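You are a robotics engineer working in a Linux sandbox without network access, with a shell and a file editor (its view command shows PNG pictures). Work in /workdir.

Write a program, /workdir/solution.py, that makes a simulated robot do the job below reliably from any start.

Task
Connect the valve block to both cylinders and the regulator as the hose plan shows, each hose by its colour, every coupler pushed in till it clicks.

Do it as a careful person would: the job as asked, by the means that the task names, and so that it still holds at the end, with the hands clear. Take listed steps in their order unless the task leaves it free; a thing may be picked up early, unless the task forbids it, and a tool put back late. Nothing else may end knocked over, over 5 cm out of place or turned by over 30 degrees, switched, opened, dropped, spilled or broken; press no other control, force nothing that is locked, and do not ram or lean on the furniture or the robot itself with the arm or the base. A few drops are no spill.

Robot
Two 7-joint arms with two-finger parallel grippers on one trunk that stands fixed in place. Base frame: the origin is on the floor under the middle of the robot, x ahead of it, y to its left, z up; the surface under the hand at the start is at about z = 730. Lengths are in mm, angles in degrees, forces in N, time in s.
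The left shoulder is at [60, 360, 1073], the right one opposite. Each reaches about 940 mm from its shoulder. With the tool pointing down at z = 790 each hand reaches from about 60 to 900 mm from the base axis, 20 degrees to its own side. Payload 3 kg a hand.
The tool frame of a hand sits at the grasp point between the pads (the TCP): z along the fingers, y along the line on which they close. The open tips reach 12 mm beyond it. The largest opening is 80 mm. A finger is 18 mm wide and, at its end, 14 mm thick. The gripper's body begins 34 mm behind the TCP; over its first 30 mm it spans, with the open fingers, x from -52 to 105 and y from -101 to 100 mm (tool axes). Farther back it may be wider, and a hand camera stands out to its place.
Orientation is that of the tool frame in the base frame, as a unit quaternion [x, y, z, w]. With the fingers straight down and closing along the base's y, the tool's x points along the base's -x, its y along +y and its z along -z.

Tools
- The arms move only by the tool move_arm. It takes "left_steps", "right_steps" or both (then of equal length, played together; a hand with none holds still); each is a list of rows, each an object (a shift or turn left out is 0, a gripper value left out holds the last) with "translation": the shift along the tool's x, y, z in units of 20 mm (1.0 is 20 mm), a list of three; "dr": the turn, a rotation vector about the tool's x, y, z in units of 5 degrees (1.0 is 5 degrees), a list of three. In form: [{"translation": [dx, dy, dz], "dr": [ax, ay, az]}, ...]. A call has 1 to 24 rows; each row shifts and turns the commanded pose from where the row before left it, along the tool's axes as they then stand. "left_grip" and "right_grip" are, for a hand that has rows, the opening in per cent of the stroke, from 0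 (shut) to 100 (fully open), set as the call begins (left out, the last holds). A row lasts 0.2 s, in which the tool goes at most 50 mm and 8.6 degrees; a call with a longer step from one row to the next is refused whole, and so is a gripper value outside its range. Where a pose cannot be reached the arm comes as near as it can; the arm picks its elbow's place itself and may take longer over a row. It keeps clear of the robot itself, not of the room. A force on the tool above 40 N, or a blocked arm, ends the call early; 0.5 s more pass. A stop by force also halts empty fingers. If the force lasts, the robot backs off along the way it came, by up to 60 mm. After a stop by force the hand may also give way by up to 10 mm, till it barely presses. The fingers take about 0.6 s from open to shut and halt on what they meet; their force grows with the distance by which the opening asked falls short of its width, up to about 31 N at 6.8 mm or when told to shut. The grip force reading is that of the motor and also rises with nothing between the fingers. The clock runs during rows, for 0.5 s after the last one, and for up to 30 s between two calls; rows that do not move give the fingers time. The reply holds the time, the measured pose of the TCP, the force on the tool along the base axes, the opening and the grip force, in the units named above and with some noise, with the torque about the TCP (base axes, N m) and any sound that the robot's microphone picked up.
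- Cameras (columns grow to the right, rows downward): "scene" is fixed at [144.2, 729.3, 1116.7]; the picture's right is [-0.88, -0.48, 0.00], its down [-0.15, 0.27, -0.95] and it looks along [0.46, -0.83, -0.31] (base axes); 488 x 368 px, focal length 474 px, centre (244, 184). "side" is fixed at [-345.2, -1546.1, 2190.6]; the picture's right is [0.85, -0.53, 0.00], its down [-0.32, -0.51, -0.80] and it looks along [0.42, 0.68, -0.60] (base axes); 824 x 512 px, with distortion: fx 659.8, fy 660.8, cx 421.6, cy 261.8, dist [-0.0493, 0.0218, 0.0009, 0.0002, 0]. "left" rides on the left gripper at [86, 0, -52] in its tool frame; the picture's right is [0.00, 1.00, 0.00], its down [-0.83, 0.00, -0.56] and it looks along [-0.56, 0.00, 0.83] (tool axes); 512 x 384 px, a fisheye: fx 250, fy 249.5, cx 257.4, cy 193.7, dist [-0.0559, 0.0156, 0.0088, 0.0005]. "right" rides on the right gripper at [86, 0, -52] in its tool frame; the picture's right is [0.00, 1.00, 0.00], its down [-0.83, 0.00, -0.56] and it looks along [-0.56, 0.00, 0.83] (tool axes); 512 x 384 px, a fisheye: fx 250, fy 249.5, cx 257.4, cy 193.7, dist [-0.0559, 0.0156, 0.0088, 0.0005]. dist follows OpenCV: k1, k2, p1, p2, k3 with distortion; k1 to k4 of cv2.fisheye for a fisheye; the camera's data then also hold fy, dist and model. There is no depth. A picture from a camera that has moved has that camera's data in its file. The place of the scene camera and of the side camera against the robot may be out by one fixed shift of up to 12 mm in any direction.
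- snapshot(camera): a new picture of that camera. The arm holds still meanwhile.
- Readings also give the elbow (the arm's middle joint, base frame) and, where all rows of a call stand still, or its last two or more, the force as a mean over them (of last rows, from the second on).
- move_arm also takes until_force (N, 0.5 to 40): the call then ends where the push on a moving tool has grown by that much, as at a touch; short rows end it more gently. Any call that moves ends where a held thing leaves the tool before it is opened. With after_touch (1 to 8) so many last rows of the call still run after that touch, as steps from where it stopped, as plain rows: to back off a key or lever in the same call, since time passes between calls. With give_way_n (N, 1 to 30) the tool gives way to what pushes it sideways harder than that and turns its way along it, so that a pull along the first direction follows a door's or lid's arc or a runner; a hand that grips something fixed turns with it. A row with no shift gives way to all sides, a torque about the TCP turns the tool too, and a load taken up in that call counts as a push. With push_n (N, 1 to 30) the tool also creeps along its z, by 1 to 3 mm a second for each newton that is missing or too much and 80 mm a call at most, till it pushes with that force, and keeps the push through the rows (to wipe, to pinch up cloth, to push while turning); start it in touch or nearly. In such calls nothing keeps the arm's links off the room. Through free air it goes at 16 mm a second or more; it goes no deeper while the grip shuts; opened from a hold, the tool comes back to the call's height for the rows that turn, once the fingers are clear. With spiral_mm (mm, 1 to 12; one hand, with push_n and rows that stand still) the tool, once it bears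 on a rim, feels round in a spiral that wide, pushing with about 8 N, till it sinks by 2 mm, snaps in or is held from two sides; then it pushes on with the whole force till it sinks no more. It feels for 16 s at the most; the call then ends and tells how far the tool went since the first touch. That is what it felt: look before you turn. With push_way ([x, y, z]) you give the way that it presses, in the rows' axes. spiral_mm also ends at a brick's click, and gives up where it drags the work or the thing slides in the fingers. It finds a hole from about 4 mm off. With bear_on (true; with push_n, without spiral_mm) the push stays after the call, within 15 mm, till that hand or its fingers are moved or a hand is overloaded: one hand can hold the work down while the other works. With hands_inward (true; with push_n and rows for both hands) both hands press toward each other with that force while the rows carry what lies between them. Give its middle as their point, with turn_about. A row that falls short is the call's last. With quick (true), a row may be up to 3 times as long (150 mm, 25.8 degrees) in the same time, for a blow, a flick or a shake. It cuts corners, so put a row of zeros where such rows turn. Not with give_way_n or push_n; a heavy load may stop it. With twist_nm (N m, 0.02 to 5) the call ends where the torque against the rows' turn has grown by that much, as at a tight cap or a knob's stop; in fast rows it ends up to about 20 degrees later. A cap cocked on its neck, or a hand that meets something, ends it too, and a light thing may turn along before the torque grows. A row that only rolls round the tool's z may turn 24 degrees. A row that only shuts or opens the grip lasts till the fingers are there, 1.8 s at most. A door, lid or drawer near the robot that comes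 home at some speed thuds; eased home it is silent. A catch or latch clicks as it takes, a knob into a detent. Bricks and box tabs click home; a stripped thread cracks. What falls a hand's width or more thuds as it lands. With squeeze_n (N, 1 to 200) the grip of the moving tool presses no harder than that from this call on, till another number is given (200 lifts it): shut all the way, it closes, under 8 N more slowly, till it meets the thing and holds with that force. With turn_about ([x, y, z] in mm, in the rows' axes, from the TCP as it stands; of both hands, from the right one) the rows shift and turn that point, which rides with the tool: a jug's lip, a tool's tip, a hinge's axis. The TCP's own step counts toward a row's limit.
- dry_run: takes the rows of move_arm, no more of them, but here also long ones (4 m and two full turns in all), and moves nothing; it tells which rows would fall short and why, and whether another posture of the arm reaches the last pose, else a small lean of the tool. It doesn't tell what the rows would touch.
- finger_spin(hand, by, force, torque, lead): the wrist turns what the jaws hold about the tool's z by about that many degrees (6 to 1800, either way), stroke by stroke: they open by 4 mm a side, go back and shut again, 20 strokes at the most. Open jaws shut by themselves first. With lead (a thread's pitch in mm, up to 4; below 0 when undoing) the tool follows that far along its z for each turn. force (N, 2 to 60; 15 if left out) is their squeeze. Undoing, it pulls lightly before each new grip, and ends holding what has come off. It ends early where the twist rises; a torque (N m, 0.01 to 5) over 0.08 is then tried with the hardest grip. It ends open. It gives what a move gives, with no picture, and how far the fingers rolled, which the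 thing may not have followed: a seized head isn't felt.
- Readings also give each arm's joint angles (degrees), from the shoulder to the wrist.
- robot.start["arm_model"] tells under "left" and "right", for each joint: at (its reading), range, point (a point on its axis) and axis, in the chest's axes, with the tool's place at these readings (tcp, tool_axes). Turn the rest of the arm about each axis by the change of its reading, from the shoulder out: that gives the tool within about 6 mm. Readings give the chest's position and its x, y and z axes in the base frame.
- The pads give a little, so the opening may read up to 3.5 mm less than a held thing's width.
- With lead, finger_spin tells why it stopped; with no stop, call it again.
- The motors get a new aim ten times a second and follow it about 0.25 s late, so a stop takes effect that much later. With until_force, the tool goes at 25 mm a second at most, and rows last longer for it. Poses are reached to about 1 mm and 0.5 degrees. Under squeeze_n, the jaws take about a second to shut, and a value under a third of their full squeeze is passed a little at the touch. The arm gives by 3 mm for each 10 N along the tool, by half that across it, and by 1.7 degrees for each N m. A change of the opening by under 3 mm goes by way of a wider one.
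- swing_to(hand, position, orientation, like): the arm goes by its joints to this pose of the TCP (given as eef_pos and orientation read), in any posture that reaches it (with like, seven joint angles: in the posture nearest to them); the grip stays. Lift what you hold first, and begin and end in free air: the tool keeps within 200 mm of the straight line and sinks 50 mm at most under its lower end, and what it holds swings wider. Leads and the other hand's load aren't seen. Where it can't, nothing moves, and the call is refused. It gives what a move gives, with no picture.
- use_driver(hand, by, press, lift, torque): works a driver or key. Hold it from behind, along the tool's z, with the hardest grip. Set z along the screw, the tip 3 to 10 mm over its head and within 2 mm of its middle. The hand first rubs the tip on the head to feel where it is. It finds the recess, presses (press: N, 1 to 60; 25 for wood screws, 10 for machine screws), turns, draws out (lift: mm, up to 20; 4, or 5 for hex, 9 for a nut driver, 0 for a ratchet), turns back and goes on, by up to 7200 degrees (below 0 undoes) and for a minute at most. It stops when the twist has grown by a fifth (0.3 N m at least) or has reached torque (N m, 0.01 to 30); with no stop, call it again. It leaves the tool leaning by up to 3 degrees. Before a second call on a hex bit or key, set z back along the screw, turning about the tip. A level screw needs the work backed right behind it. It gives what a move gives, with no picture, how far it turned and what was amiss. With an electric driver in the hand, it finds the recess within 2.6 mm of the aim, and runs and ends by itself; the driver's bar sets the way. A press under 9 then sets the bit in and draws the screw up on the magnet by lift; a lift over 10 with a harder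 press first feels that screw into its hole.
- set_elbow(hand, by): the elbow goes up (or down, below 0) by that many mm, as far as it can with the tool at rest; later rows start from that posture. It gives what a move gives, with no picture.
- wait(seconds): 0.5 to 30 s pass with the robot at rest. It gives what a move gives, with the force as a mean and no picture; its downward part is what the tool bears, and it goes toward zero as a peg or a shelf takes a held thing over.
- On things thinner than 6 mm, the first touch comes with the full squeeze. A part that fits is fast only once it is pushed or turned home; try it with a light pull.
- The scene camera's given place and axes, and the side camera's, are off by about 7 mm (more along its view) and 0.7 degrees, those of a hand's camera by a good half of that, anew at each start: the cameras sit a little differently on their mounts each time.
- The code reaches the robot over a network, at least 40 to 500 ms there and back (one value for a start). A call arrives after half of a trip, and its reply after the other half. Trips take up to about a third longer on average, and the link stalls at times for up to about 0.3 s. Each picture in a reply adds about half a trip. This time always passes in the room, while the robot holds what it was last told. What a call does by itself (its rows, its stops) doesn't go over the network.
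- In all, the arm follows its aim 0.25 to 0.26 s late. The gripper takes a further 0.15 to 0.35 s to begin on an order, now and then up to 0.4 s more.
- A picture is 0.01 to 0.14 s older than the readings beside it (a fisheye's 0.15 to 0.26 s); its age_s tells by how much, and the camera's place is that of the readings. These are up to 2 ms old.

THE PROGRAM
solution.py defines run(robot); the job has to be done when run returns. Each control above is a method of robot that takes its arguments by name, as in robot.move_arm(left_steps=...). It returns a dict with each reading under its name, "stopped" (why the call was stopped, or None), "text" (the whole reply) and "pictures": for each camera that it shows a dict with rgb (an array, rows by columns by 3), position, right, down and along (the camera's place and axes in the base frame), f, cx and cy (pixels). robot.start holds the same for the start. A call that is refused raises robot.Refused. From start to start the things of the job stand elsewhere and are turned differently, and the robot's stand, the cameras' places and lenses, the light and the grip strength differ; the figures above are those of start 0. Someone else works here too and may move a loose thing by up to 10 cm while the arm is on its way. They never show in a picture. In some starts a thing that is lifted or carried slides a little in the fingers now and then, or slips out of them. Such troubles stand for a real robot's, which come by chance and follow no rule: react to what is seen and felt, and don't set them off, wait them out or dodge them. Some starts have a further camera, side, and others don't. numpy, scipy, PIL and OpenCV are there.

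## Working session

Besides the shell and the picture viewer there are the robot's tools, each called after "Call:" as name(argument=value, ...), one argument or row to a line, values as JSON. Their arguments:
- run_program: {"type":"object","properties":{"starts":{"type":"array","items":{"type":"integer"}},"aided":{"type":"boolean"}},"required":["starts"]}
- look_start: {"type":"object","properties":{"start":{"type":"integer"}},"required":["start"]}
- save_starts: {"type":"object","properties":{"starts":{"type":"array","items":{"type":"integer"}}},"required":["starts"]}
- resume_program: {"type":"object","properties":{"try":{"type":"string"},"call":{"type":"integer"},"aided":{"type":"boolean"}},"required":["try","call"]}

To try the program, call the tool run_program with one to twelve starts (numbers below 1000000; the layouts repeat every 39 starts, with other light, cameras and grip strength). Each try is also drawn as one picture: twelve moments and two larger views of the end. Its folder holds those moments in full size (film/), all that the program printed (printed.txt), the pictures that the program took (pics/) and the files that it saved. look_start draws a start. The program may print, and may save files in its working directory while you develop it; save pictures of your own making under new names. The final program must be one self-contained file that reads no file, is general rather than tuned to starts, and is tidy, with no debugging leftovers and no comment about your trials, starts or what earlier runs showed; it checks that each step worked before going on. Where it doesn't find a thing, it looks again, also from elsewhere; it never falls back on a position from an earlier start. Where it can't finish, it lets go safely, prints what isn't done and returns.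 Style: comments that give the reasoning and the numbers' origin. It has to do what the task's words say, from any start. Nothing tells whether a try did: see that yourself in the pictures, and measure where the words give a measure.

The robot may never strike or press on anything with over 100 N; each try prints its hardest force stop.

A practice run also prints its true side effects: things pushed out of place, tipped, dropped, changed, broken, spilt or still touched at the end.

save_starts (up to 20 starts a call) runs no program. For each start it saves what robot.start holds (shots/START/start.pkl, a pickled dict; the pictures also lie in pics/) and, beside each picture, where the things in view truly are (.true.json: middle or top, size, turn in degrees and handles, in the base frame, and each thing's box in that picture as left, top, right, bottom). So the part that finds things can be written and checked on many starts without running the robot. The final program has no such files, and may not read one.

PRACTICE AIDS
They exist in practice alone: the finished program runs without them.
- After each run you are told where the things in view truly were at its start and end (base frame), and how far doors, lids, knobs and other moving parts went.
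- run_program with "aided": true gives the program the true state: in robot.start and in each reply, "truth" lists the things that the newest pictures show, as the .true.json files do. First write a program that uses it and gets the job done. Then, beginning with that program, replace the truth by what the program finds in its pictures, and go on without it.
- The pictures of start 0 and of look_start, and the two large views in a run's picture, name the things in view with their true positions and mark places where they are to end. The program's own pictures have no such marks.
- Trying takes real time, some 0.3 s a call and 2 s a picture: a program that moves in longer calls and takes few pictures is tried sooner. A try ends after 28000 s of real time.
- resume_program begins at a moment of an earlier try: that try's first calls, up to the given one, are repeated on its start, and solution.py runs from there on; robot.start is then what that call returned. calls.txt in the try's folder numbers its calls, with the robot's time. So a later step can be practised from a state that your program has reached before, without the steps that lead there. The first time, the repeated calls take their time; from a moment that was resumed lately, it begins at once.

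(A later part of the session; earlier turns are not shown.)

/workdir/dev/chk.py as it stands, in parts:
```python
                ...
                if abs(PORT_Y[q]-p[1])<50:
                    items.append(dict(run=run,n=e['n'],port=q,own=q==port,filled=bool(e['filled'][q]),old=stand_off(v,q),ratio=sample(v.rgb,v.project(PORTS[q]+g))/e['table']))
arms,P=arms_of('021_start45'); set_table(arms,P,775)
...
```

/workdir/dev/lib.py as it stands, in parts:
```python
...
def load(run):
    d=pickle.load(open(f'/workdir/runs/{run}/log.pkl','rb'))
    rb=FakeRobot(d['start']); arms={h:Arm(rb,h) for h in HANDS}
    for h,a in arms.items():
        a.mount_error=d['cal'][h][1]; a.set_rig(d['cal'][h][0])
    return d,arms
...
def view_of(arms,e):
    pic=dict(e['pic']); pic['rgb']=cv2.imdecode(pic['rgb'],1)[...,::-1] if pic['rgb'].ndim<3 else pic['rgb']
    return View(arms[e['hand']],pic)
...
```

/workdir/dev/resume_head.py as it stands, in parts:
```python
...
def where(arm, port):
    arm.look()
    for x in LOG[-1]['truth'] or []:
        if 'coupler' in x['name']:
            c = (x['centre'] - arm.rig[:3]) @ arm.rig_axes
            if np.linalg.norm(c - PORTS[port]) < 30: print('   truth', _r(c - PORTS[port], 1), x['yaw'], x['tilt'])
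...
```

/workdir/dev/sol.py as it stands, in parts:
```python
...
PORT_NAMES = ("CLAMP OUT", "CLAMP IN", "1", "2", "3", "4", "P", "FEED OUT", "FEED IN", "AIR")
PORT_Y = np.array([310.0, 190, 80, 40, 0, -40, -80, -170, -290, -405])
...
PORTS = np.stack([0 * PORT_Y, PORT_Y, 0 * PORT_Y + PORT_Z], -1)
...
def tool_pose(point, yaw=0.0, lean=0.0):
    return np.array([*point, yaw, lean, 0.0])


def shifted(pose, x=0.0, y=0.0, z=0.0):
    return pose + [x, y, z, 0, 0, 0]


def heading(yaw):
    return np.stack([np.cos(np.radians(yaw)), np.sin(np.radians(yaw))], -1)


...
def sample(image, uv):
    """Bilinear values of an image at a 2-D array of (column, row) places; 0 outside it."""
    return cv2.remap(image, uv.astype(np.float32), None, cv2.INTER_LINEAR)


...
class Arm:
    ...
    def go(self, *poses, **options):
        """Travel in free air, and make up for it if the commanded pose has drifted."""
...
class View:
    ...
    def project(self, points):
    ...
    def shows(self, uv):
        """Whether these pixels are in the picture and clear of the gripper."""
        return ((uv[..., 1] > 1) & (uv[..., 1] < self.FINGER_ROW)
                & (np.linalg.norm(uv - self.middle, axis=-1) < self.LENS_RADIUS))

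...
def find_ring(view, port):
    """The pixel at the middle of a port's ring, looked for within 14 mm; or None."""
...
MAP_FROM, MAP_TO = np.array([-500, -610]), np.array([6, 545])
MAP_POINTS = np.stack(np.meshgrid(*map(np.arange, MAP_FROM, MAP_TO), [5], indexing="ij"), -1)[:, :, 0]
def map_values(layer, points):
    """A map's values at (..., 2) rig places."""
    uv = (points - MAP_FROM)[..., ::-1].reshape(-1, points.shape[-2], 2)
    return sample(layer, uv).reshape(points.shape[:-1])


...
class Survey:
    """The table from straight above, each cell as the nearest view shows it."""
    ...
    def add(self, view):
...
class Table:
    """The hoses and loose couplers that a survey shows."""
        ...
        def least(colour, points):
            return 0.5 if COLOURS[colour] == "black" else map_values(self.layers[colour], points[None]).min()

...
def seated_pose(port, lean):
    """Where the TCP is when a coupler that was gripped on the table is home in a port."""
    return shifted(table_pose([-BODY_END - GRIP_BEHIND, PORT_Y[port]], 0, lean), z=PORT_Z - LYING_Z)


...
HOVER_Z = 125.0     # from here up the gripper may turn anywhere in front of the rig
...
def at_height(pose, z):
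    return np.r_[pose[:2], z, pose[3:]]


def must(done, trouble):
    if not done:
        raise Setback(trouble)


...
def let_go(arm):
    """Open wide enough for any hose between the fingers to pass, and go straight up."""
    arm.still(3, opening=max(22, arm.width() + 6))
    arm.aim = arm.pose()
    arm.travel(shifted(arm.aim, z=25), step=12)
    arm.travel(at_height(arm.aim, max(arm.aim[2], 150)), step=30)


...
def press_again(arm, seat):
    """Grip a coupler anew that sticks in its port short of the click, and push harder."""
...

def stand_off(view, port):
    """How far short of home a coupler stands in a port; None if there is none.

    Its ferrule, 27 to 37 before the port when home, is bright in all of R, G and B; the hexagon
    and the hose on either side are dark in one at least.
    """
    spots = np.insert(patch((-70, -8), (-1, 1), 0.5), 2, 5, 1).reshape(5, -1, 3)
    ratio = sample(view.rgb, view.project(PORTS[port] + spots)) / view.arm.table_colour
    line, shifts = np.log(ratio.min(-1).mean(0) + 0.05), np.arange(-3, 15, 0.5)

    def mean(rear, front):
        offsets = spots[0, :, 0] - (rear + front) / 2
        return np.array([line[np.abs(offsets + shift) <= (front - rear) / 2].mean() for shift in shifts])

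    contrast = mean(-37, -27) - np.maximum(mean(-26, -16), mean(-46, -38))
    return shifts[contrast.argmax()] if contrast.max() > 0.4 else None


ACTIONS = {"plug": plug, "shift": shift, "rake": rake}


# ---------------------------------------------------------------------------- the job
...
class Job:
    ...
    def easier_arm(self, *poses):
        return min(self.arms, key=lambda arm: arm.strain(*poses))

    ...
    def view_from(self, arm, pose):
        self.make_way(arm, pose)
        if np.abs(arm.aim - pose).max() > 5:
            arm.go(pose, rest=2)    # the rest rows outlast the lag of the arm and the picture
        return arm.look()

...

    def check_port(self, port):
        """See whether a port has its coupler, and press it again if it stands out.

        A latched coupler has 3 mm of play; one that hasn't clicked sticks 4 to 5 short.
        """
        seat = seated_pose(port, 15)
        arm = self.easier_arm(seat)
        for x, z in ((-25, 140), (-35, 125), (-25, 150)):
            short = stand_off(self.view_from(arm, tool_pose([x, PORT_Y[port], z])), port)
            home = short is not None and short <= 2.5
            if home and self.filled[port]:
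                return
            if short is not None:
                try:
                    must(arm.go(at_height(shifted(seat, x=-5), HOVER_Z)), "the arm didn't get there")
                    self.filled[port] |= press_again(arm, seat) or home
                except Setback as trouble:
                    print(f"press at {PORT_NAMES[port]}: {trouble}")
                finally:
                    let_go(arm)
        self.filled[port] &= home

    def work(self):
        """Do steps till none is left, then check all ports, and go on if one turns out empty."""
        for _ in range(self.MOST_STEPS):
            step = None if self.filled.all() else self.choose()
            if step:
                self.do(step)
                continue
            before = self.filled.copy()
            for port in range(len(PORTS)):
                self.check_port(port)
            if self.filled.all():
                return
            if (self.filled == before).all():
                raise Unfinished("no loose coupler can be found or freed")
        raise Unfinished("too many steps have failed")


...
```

View /workdir/view/a.png

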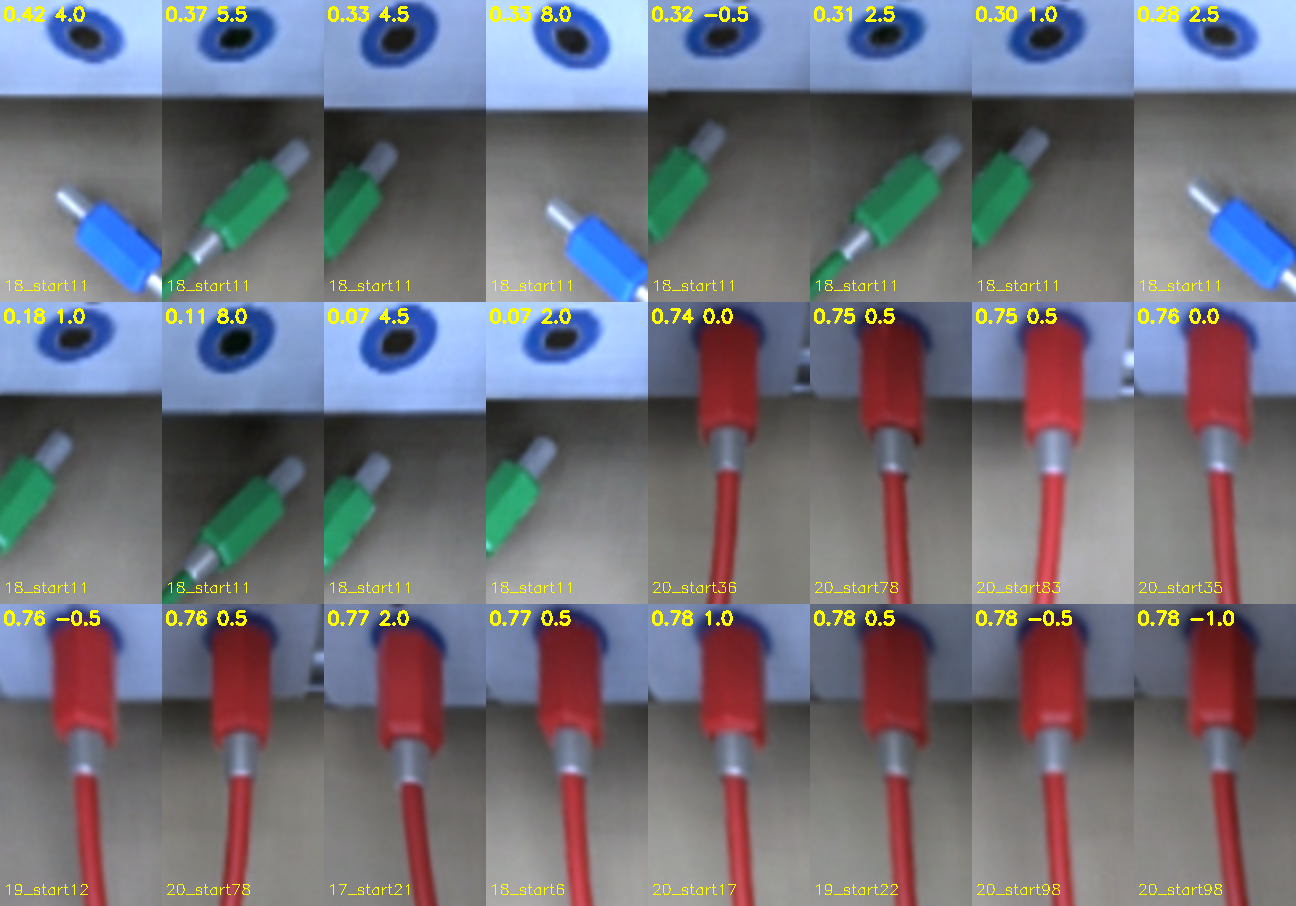

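```bash
cd /workdir; cat > dev/e2.py <<'E'
import sys; sys.path.insert(0,'/workdir')
from dev.ed import *
cut('i_hands','def stand_off','ACTIONS','''def stand_off(view, port):
    """How far short of home a coupler stands in a port; None if none is seen.

    Its ferrule, 27 to 37 before the port when home, is bright in all of R, G and B; the hexagon
    and the hose on either side are dark in one at least. That contrast is 0.75 or more, and 0.4
    at most at an empty port. A hose's pull tilts the coupler, so a fan of lines is tried.
    """
    along, shifts = np.arange(-70, -8, 0.5), np.arange(-3, 15, 0.5)
    fan = np.insert(along[:, None] * heading(np.arange(-9, 10))[:, None], 2, 5, -1)
    ratio = sample(view.rgb, view.project(PORTS[port] + fan)) / view.arm.table_colour
    lines = np.log(ndimage.uniform_filter1d(ratio.min(-1), 3, axis=0) + 0.05)

    def mean(rear, front):
        return np.array([lines[:, (rear <= along + shift) & (along + shift <= front)].mean(1)
                         for shift in shifts])

    contrast = (mean(-37, -27) - np.maximum(mean(-26, -16), mean(-46, -38))).max(1)
    return shifts[contrast.argmax()] if contrast.max() > 0.55 else None


''')
cut('j_job','    def check_port','    def work','''    def check_port(self, port):
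        """See whether a port has its coupler, and press it again if it stands out.

        A latched coupler has 3 mm of play; one that hasn't clicked sticks 4 to 5 short. Where
        neither the coupler nor the bare ring shows, a hose is in the way and the click decides.
        """
        seat = seated_pose(port, 15)
        arm = self.easier_arm(seat)
        for x, z in ((-25, 140), (-35, 125), (-25, 150)):
            view = self.view_from(arm, tool_pose([x, PORT_Y[port], z]))
            short = stand_off(view, port)
            if short is None:
                if find_ring(view, PORTS[port]) is not None:
                    self.filled[port] = False
                    return
            elif short <= 2.5 and self.filled[port]:
                return
            else:
                self.filled[port] &= short <= 3.5
                try:
                    must(arm.go(at_height(shifted(seat, x=-5), HOVER_Z)), "the arm didn't get there")
                    self.filled[port] |= press_again(arm, seat) or short <= 2.5
                except Setback as trouble:
                    print(f"press at {PORT_NAMES[port]}: {trouble}")
                finally:
                    let_go(arm)

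''')
E
python dev/e2.py; cd dev; sed -e 's/old=stand_off(v,q),/old=stand_off(v,q),ring=find_ring(v,PORTS[q]) is not None,/' -e "s/^print(collections.*/print(collections.Counter((bool(i['own']),'filled' if i['filled'] else 'empty','seen' if i['old'] is not None else 'none','ring' if i['ring'] else 'noring') for i in items)); print([(i['run'],i['n'],i['port']) for i in items if i['own'] and i['ring']==i['filled']][:40])/" chk.py > chk3.py; python chk3.py
```

```text
Counter({(True, 'filled', 'seen', 'noring'): 224, (False, 'filled', 'seen', 'noring'): 181, (True, 'empty', 'none', 'ring'): 157, (True, 'filled', 'seen', 'ring'): 149, (False, 'filled', 'seen', 'ring'): 141, (False, 'empty', 'none', 'ring'): 36})
[('014_start3', 23, 5), ('014_start31', 32, 5), ('014_start33', 23, 5), ('017_start21', 27, 0), ('017_start21', 27, 4), ('017_start21', 27, 5), ('017_start21', 27, 8), ('017_start23', 26, 0), ('017_start23', 26, 4), ('017_start23', 26, 5), ('017_start23', 26, 8), ('017_start37', 25, 0), ('017_start37', 25, 4), ('017_start37', 25, 5), ('017_start37', 25, 8), ('017_start40', 28, 0), ('017_start40', 28, 4), ('017_start40', 28, 5), ('017_start40', 28, 8), ('017_start49', 28, 0), ('017_start49', 28, 4), ('017_start49', 28, 5), ('017_start49', 28, 8), ('017_start67', 24, 0), ('017_start67', 24, 4), ('017_start67', 24, 5), ('017_start67', 24, 8), ('018_start11', 35, 0), ('018_start11', 35, 4), ('018_start11', 35, 5), ('018_start11', 35, 8), ('018_start4', 30, 0), ('018_start4', 30, 4), ('018_start4', 30, 5), ('018_start4', 30, 8), ('018_start6', 34, 0), ('018_start6', 34, 4), ('018_start6', 34, 5), ('018_start6', 34, 8), ('018_start7', 29, 0)]
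```

```bash
cd /workdir; cat > dev/firsts.py <<'E'
from pics import *
import os
out={}
PLAN=np.array([2,0,0,1,2,4,3,1,4,3])
def mosaic(views):
    best=np.full(MAP_POINTS.shape[:2],np.inf); im=np.zeros((*best.shape,3),np.float32); S=Survey()
    for v in views:
        uv=v.project(MAP_POINTS); S.add(v)
        d=np.where(v.shows(uv),((MAP_POINTS-v.place)**2).sum(-1)/v.place[2],np.inf)
        n=d<best; im[n]=(sample(v.rgb,uv)/v.arm.table_colour*170)[n]; best[n]=d[n]
    return S,np.clip(im,0,255).astype(np.uint8)
for path in sorted(glob.glob('/workdir/runs/01[789]_*')+glob.glob('/workdir/runs/020*')):
    run=path.split('/')[-1]
    d,arms=load(run)
    es=[e for e in d['log'] if e['n']==0 and e['pose'][4]<-15]
    S,im=mosaic([view_of(arms,e) for e in es]); S.cover=S.cover.astype(np.float16)
    out[run]=(S.cover,S.places,im)
pickle.dump(out,open('/workdir/dev/firsts.pkl','wb'))
print(sorted({int(r.split('start')[1])%39 for r in out}))
E
cd dev; python firsts.py
```

```text
[0, 1, 2, 4, 5, 6, 7, 8, 9, 10, 11, 12, 13, 14, 15, 16, 17, 18, 19, 20, 21, 22, 23, 24, 25, 26, 27, 28, 29, 30, 32, 35, 36, 37, 38]
```

```bash
cd /workdir; cat > dev/chk4.py <<'E'
from pics import *
items=pickle.load(open('/workdir/dev/chk.pkl','rb'))
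xs=np.arange(-70,5.1,0.5); ys=np.arange(-20,20.1,0.5)
f=np.array([it['filled'] for it in items]); own=np.array([it['own'] for it in items])
for x0,x1,y in ((-16,-10,3),(-22,-10,3),(-24,-10,2),(-15,-11,2)):
    v=np.array([it['ratio'][(xs>=x0)&(xs<=x1)][:,np.abs(ys)<=y].min(-1).mean() for it in items])
    print(x0,x1,'filled',np.sort(v[f&own])[-6:].round(2),'empty',np.sort(v[~f&own])[:8].round(2),np.median(v[~f&own]).round(2))
E
cd dev; python chk4.py
cat > tw.py <<'E'
from pics import *
D=pickle.load(open('/workdir/dev/firsts.pkl','rb')); PLAN=np.array([2,0,0,1,2,4,3,1,4,3])
tiles=[]; seen=set()
for run,(cover,places,im) in D.items():
    S=Survey(); S.cover=cover.astype(np.float32); S.places=places
    T=Table(S,PLAN,np.zeros(10,bool)); txt=[]
    for a in T.hoses:
        for b in T.hoses:
            if a>=b: continue
            ra,rb=[T.hoses[c][0].run[6:-5,:2] for c in (a,b)]
            near=np.linalg.norm(ra[:,None]-rb,axis=-1)<4.5
            lab,n=ndimage.label(ndimage.binary_dilation(near,np.ones((3,3))),np.ones((3,3)))
            cs=[]
            for k in range(1,n+1):
                m=near&(lab==k)
                la,lb=[0.5 if c==4 else map_values(T.layers[c],p[None]).min() for c,p in ((a,ra[m.any(1)]),(b,rb[m.any(0)]))]
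                cs.append(('rygbk'[a if la>lb else b],round(float(la),2),round(float(lb),2),int(m.any(1).sum())))
                if n>1:
                    p=ra[m.any(1)].mean(0)-MAP_FROM
            if cs: txt.append('rygbk'[a]+'rygbk'[b]+str(cs).replace(' ','').replace("'",''))
            if len({c[0] for c in cs})>1: txt[-1]='**'+txt[-1]
    print(run,int(run.split('start')[1])%39,' '.join(txt))
E
python tw.py
```

```text
-16 -10 filled [0.29 0.3  0.31 0.31 0.32 0.33] empty [0.45 0.47 0.48 0.48 0.48 0.49 0.49 0.5 ] 0.71
-22 -10 filled [0.3  0.3  0.3  0.31 0.32 0.34] empty [0.51 0.52 0.53 0.53 0.53 0.54 0.54 0.54] 0.64
-24 -10 filled [0.31 0.31 0.32 0.32 0.33 0.35] empty [0.49 0.5  0.5  0.5  0.5  0.5  0.52 0.52] 0.61
-15 -11 filled [0.29 0.29 0.3  0.31 0.31 0.33] empty [0.46 0.46 0.49 0.5  0.5  0.5  0.51 0.51] 0.73
017_start21 21 rb[(r,0.99,0.0,3)]
017_start23 23 yk[(k,0.0,0.5,3)] gb[(b,0.0,1.0,5)]
017_start37 37 gb[(g,0.97,0.0,2)]
017_start40 1 rk[(k,0.0,0.5,3)] **bk[(b,1.0,0.5,15),(k,0.02,0.5,3)]
017_start49 10 rb[(b,0.0,1.0,3)] rk[(k,0.01,0.5,2)] gk[(k,0.0,0.5,3)] bk[(b,1.0,0.5,3)]
017_start67 28 rg[(r,0.95,0.0,1)] rk[(k,0.15,0.5,2)]
018_start11 11 gb[(g,0.98,0.07,2)]
018_start4 4 yk[(y,0.59,0.5,3)]
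018_start6 6 **rk[(r,1.0,0.5,3),(k,0.0,0.5,3)]
018_start7 7 
018_start8 8 rk[(k,0.0,0.5,3)]
018_start9 9 rk[(k,0.0,0.5,2)]
019_start12 12 rg[(g,0.0,0.98,1)] rb[(b,0.0,1.0,4)]
019_start13 13 rb[(b,0.0,0.99,2)] yk[(k,0.21,0.5,4)]
019_start15 15 ry[(r,1.0,0.01,3)] rk[(r,1.0,0.5,4)] bk[(b,1.0,0.5,3)]
019_start16 16 rg[(r,0.91,0.0,3)] gb[(g,0.99,0.04,2)]
019_start17 17 
019_start18 18 rk[(r,1.0,0.5,3)]
019_start19 19 rb[(b,0.0,1.0,5)]
019_start22 22 rb[(b,0.0,0.99,2)] yk[(y,1.0,0.5,5)]
019_start24 24 
019_start25 25 yk[(y,1.0,0.5,3)]
019_start26 26 rg[(r,0.75,0.0,3)] rb[(b,0.0,0.99,4)]
019_start27 27 rg[(r,1.0,0.0,3)]
020_start17 17 
020_start29 29 rg[(r,1.0,0.0,7)] rb[(r,0.98,0.0,4)] gb[(g,0.99,0.03,4)]
020_start30 30 yk[(k,0.0,0.5,3)] **gb[(g,0.98,0.0,3),(b,0.0,1.0,4)]
020_start32 32 
020_start35 35 rg[(g,0.0,0.96,3)]
020_start36 36 rk[(k,0.04,0.5,2)] gb[(g,0.96,0.01,4)]
020_start38 38 ry[(y,0.0,1.0,2)] yk[(y,0.99,0.5,2)]
020_start41 2 ry[(r,1.0,0.0,4)] rk[(r,1.0,0.5,3)] gb[(b,0.0,1.0,4)]
020_start78 0 rk[(k,0.04,0.5,3)] gb[(b,0.0,1.0,4)]
020_start83 5 yk[(y,0.99,0.5,14)]
020_start92 14 rk[(r,1.0,0.5,3)]
020_start98 20 gb[(g,0.99,0.0,2)]
```

```bash
cd /workdir; cat dev/maps.py | head -20; python dev/maps.py 020_start30 0-11 3 0.45; cp view/a.png view/b.png; python dev/maps.py 018_start6 0-11 3 0.45
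```

```text
import sys,cv2,numpy as np
sys.path.insert(0,'/workdir')
from dev.show import sheet
run=sys.argv[1]; ns=[]
for t in sys.argv[2].split(','):
    if '-' in t: a,b=t.split('-'); ns+=range(int(a),int(b)+1)
    else: ns.append(int(t))
import os
ims=[cv2.imread(f'/workdir/runs/{run}/map{n:02d}.png')[...,::-1] for n in ns if os.path.exists(f'/workdir/runs/{run}/map{n:02d}.png')]
sheet(ims,int(sys.argv[3]) if len(sys.argv)>3 else 3,float(sys.argv[4]) if len(sys.argv)>4 else 0.45)
```

View /workdir/view/b.png

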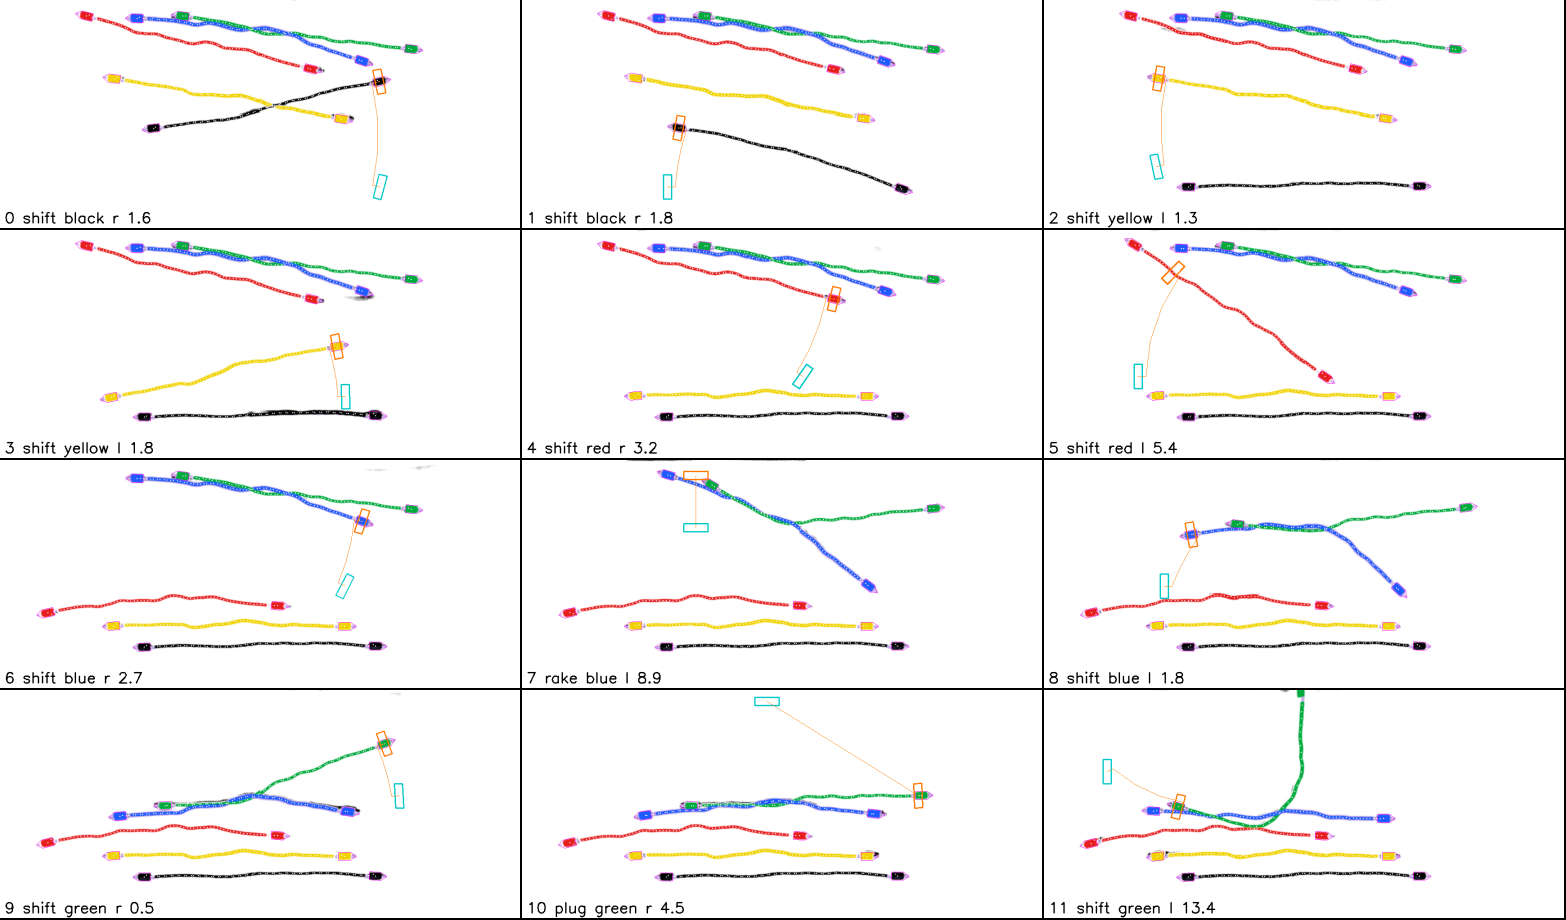

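View /workdir/view/a.png

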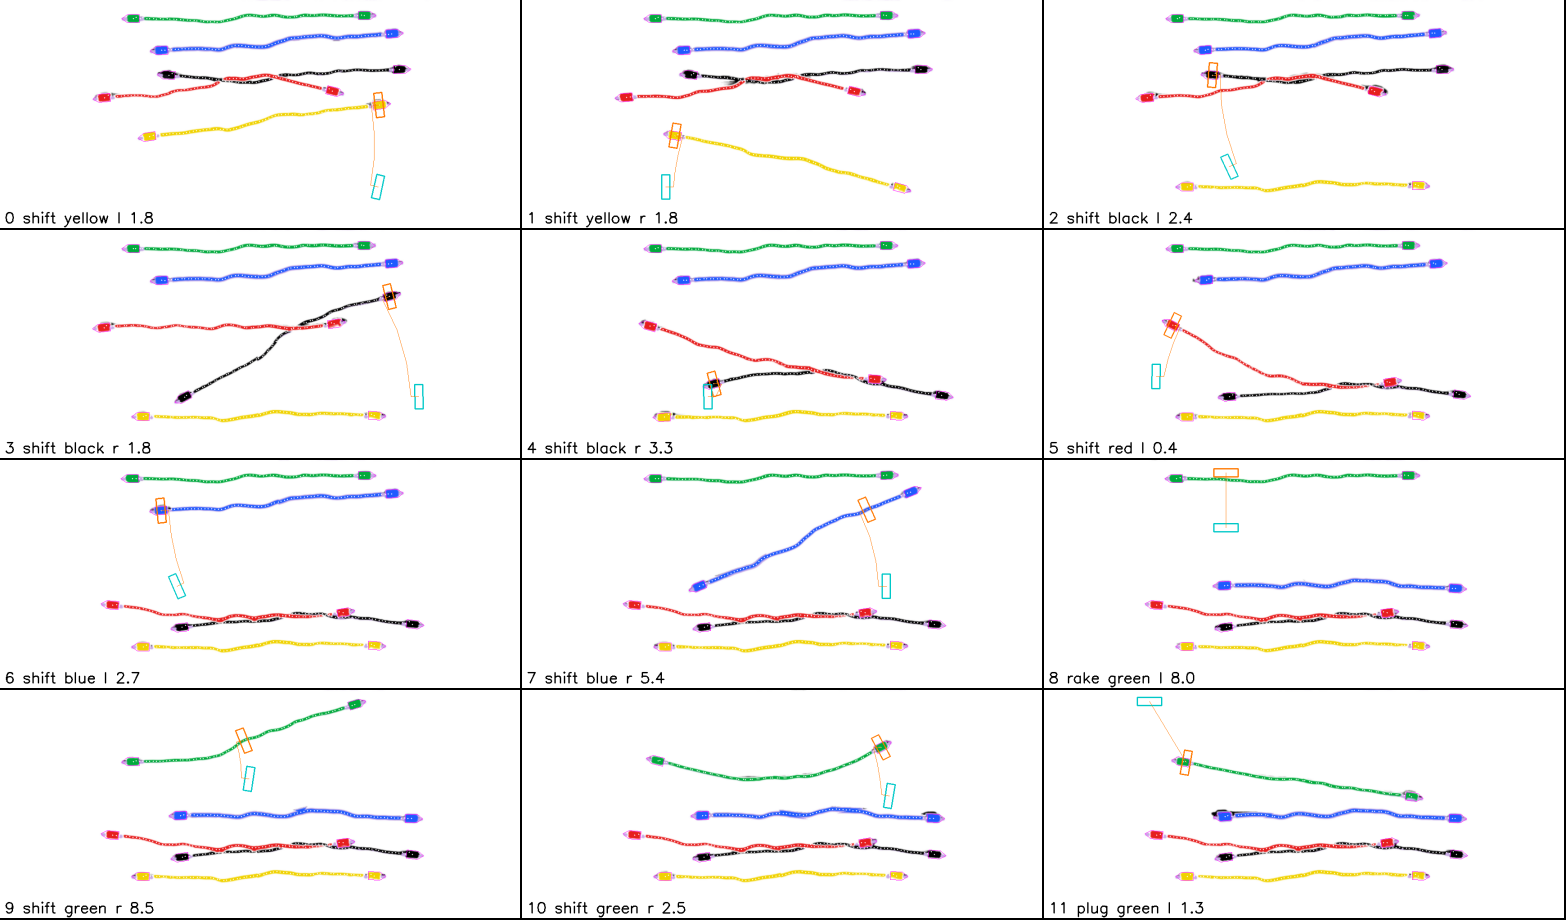

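```bash
cd /workdir; python dev/maps.py 020_start30 12-26 3 0.45; cp view/a.png view/b.png; python dev/maps.py 018_start6 17-34 3 0.45; cat runs/020_start30/printed.txt; echo; cat runs/018_start6/printed.txt
```

```text
0sk 1sk 2sy 3sy 4sr 5sr 6sb 7rb 8sb 9sg 10pg+[2,0,2] 11sg 12pg+[0,-1,2] 13sb 14pb+[1,0,2] 15sb 16pb+[-1,0,2] 17pr+[-1,-1,1] 18pr+[0,0,2] 19py+[1,0,3] 20sy 21py+[1,0,2] 22pk+[1,0,2] 23sk 24pk+[0,0,1] c0:0.0 c1:-0.5 c2:0.5 c3:0.5 c4:0.5 c5:-0.5 c6:0.5 c7:0.5 c8:0.0 c9:0.5 All ten couplers are home in their ports.

0sy 1sy 2sk 3sk 4sk 5sr 6sb 7sb 8rg 9sg 10sg 11pg+[2,0,1] 12pg+[2,0,1] HEARD ['heard: thud']
plug blue: DROP at [-76, -80, 119, 0]
c6:None c6:None c6:None 13pb 14sb HEARD ['heard: thud']
plug blue: DROP at [-73, -405, 115, 0]
c9:None c9:None c9:None 15pb 16sb 17rb HEARD ['heard: thud']
plug blue: DROP at [-57, -405, 89, 0]
c9:None c9:None c9:None 18pb 19sb 20sb 21pb+[-1,0,1] 22pb+[0,0,1] 23prNO[-1,-1,1]+[1,0,-1] 24sr 25sr 26sr 27pr+[1,0,1] 28pk+[-1,0,1] 29sk 30pk+[2,0,1] 31py+[0,0,1] 32sy 33py+[-1,0,2] c0:0.0 c1:0.5 c2:0.0 c3:0.5 c4:0.0 c5:-0.5 c6:0.5 c7:0.5 c8:-0.5 c9:0.0 
```

View /workdir/view/b.png

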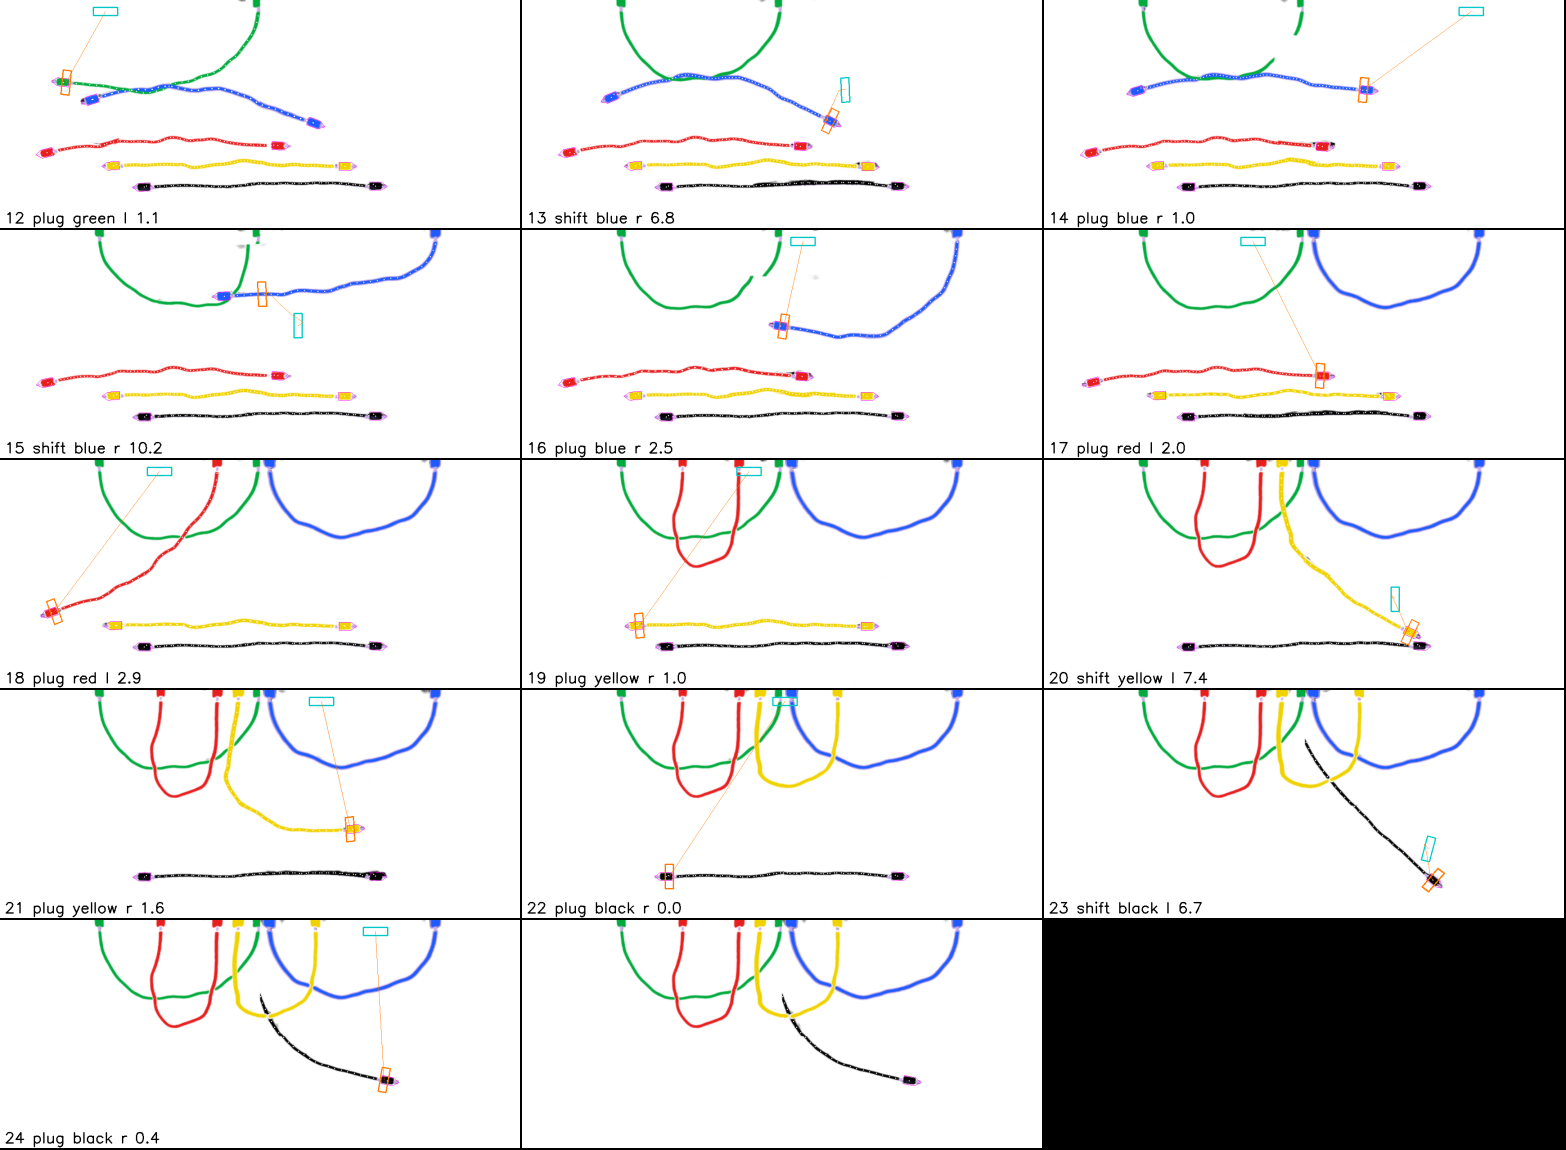

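View /workdir/view/a.png

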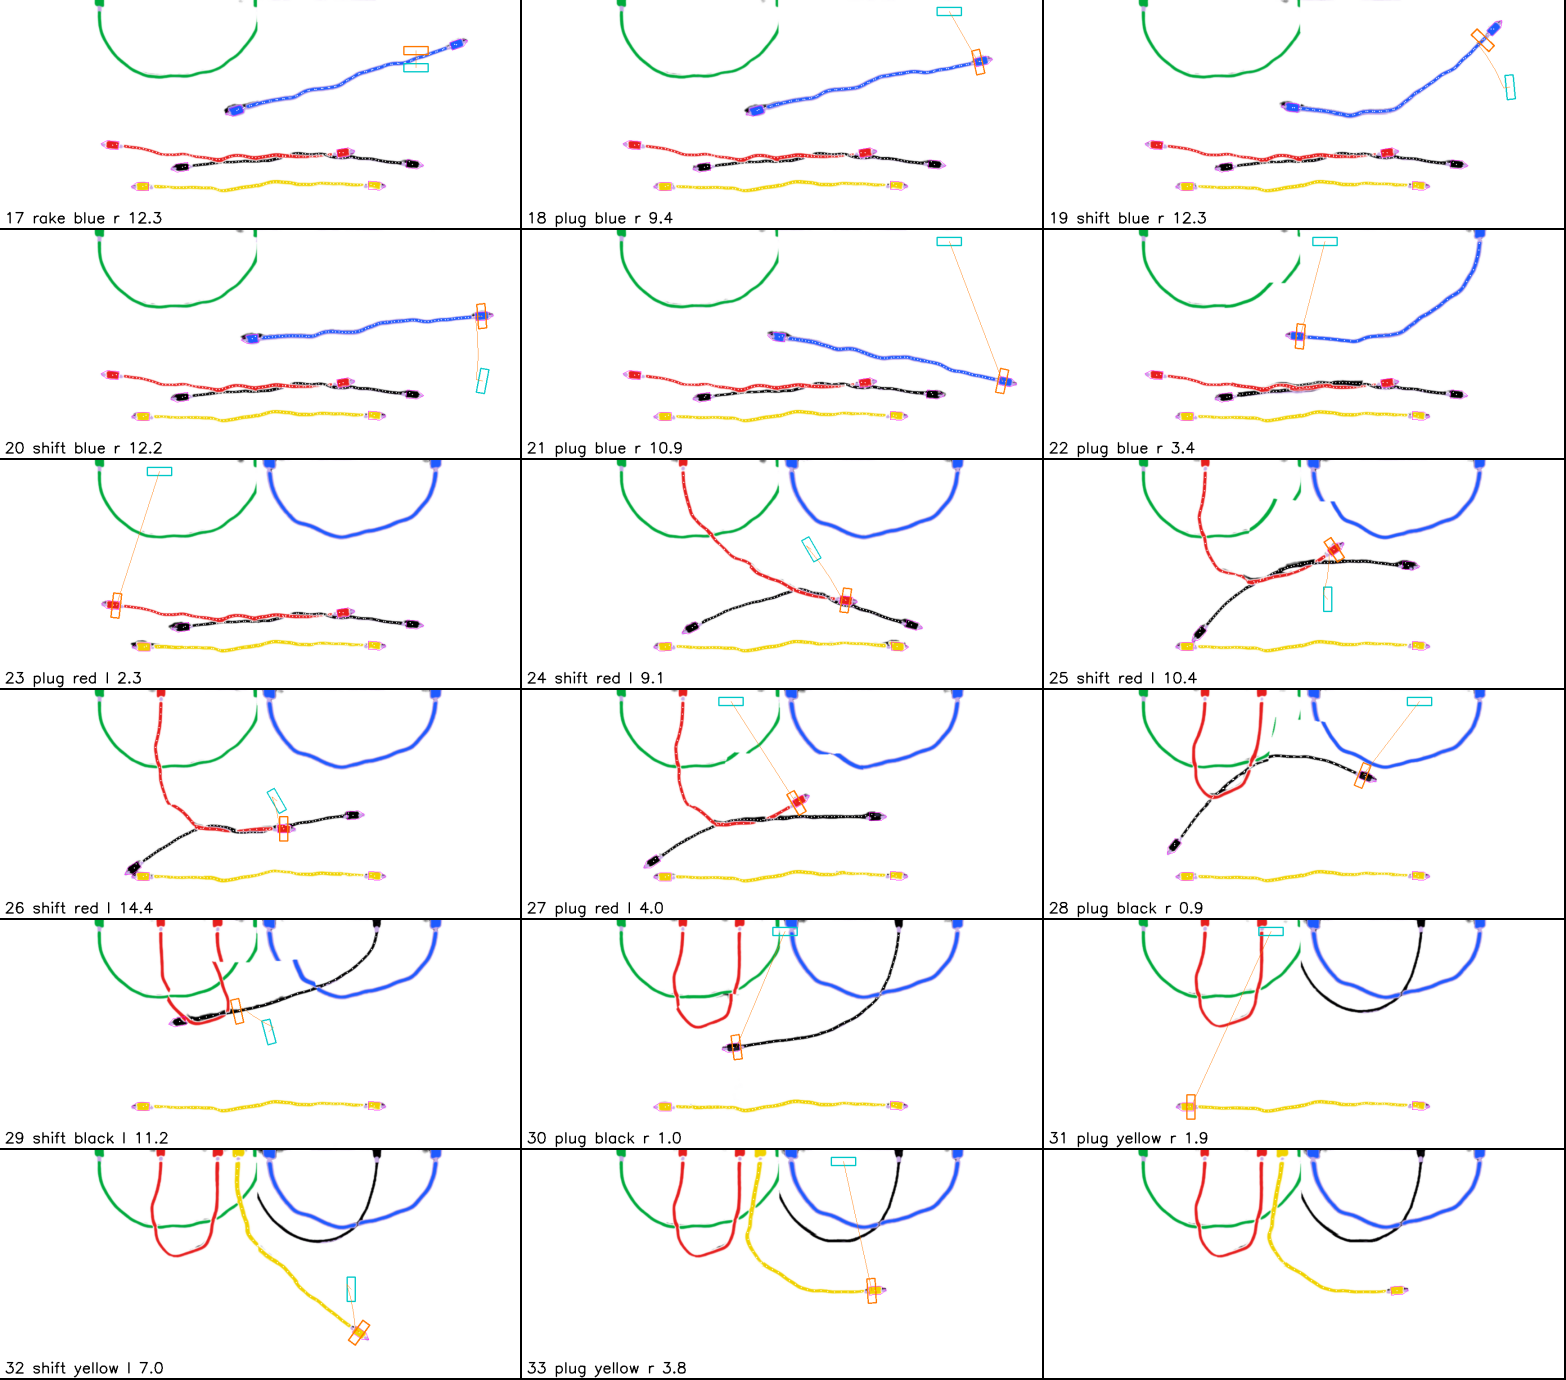

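```bash
cd /workdir/dev; python - <<'E'
import pickle,cv2,numpy as np
D=pickle.load(open('firsts.pkl','rb'))
ims=[cv2.resize(D[r][2][::-1,::-1][:260,200:950],None,fx=1.7,fy=1.7) for r in ('017_start40','020_start30','020_start83')]
cv2.imwrite('../view/a.png',np.vstack(ims)[...,::-1])
E
```

```text
(no output)
```

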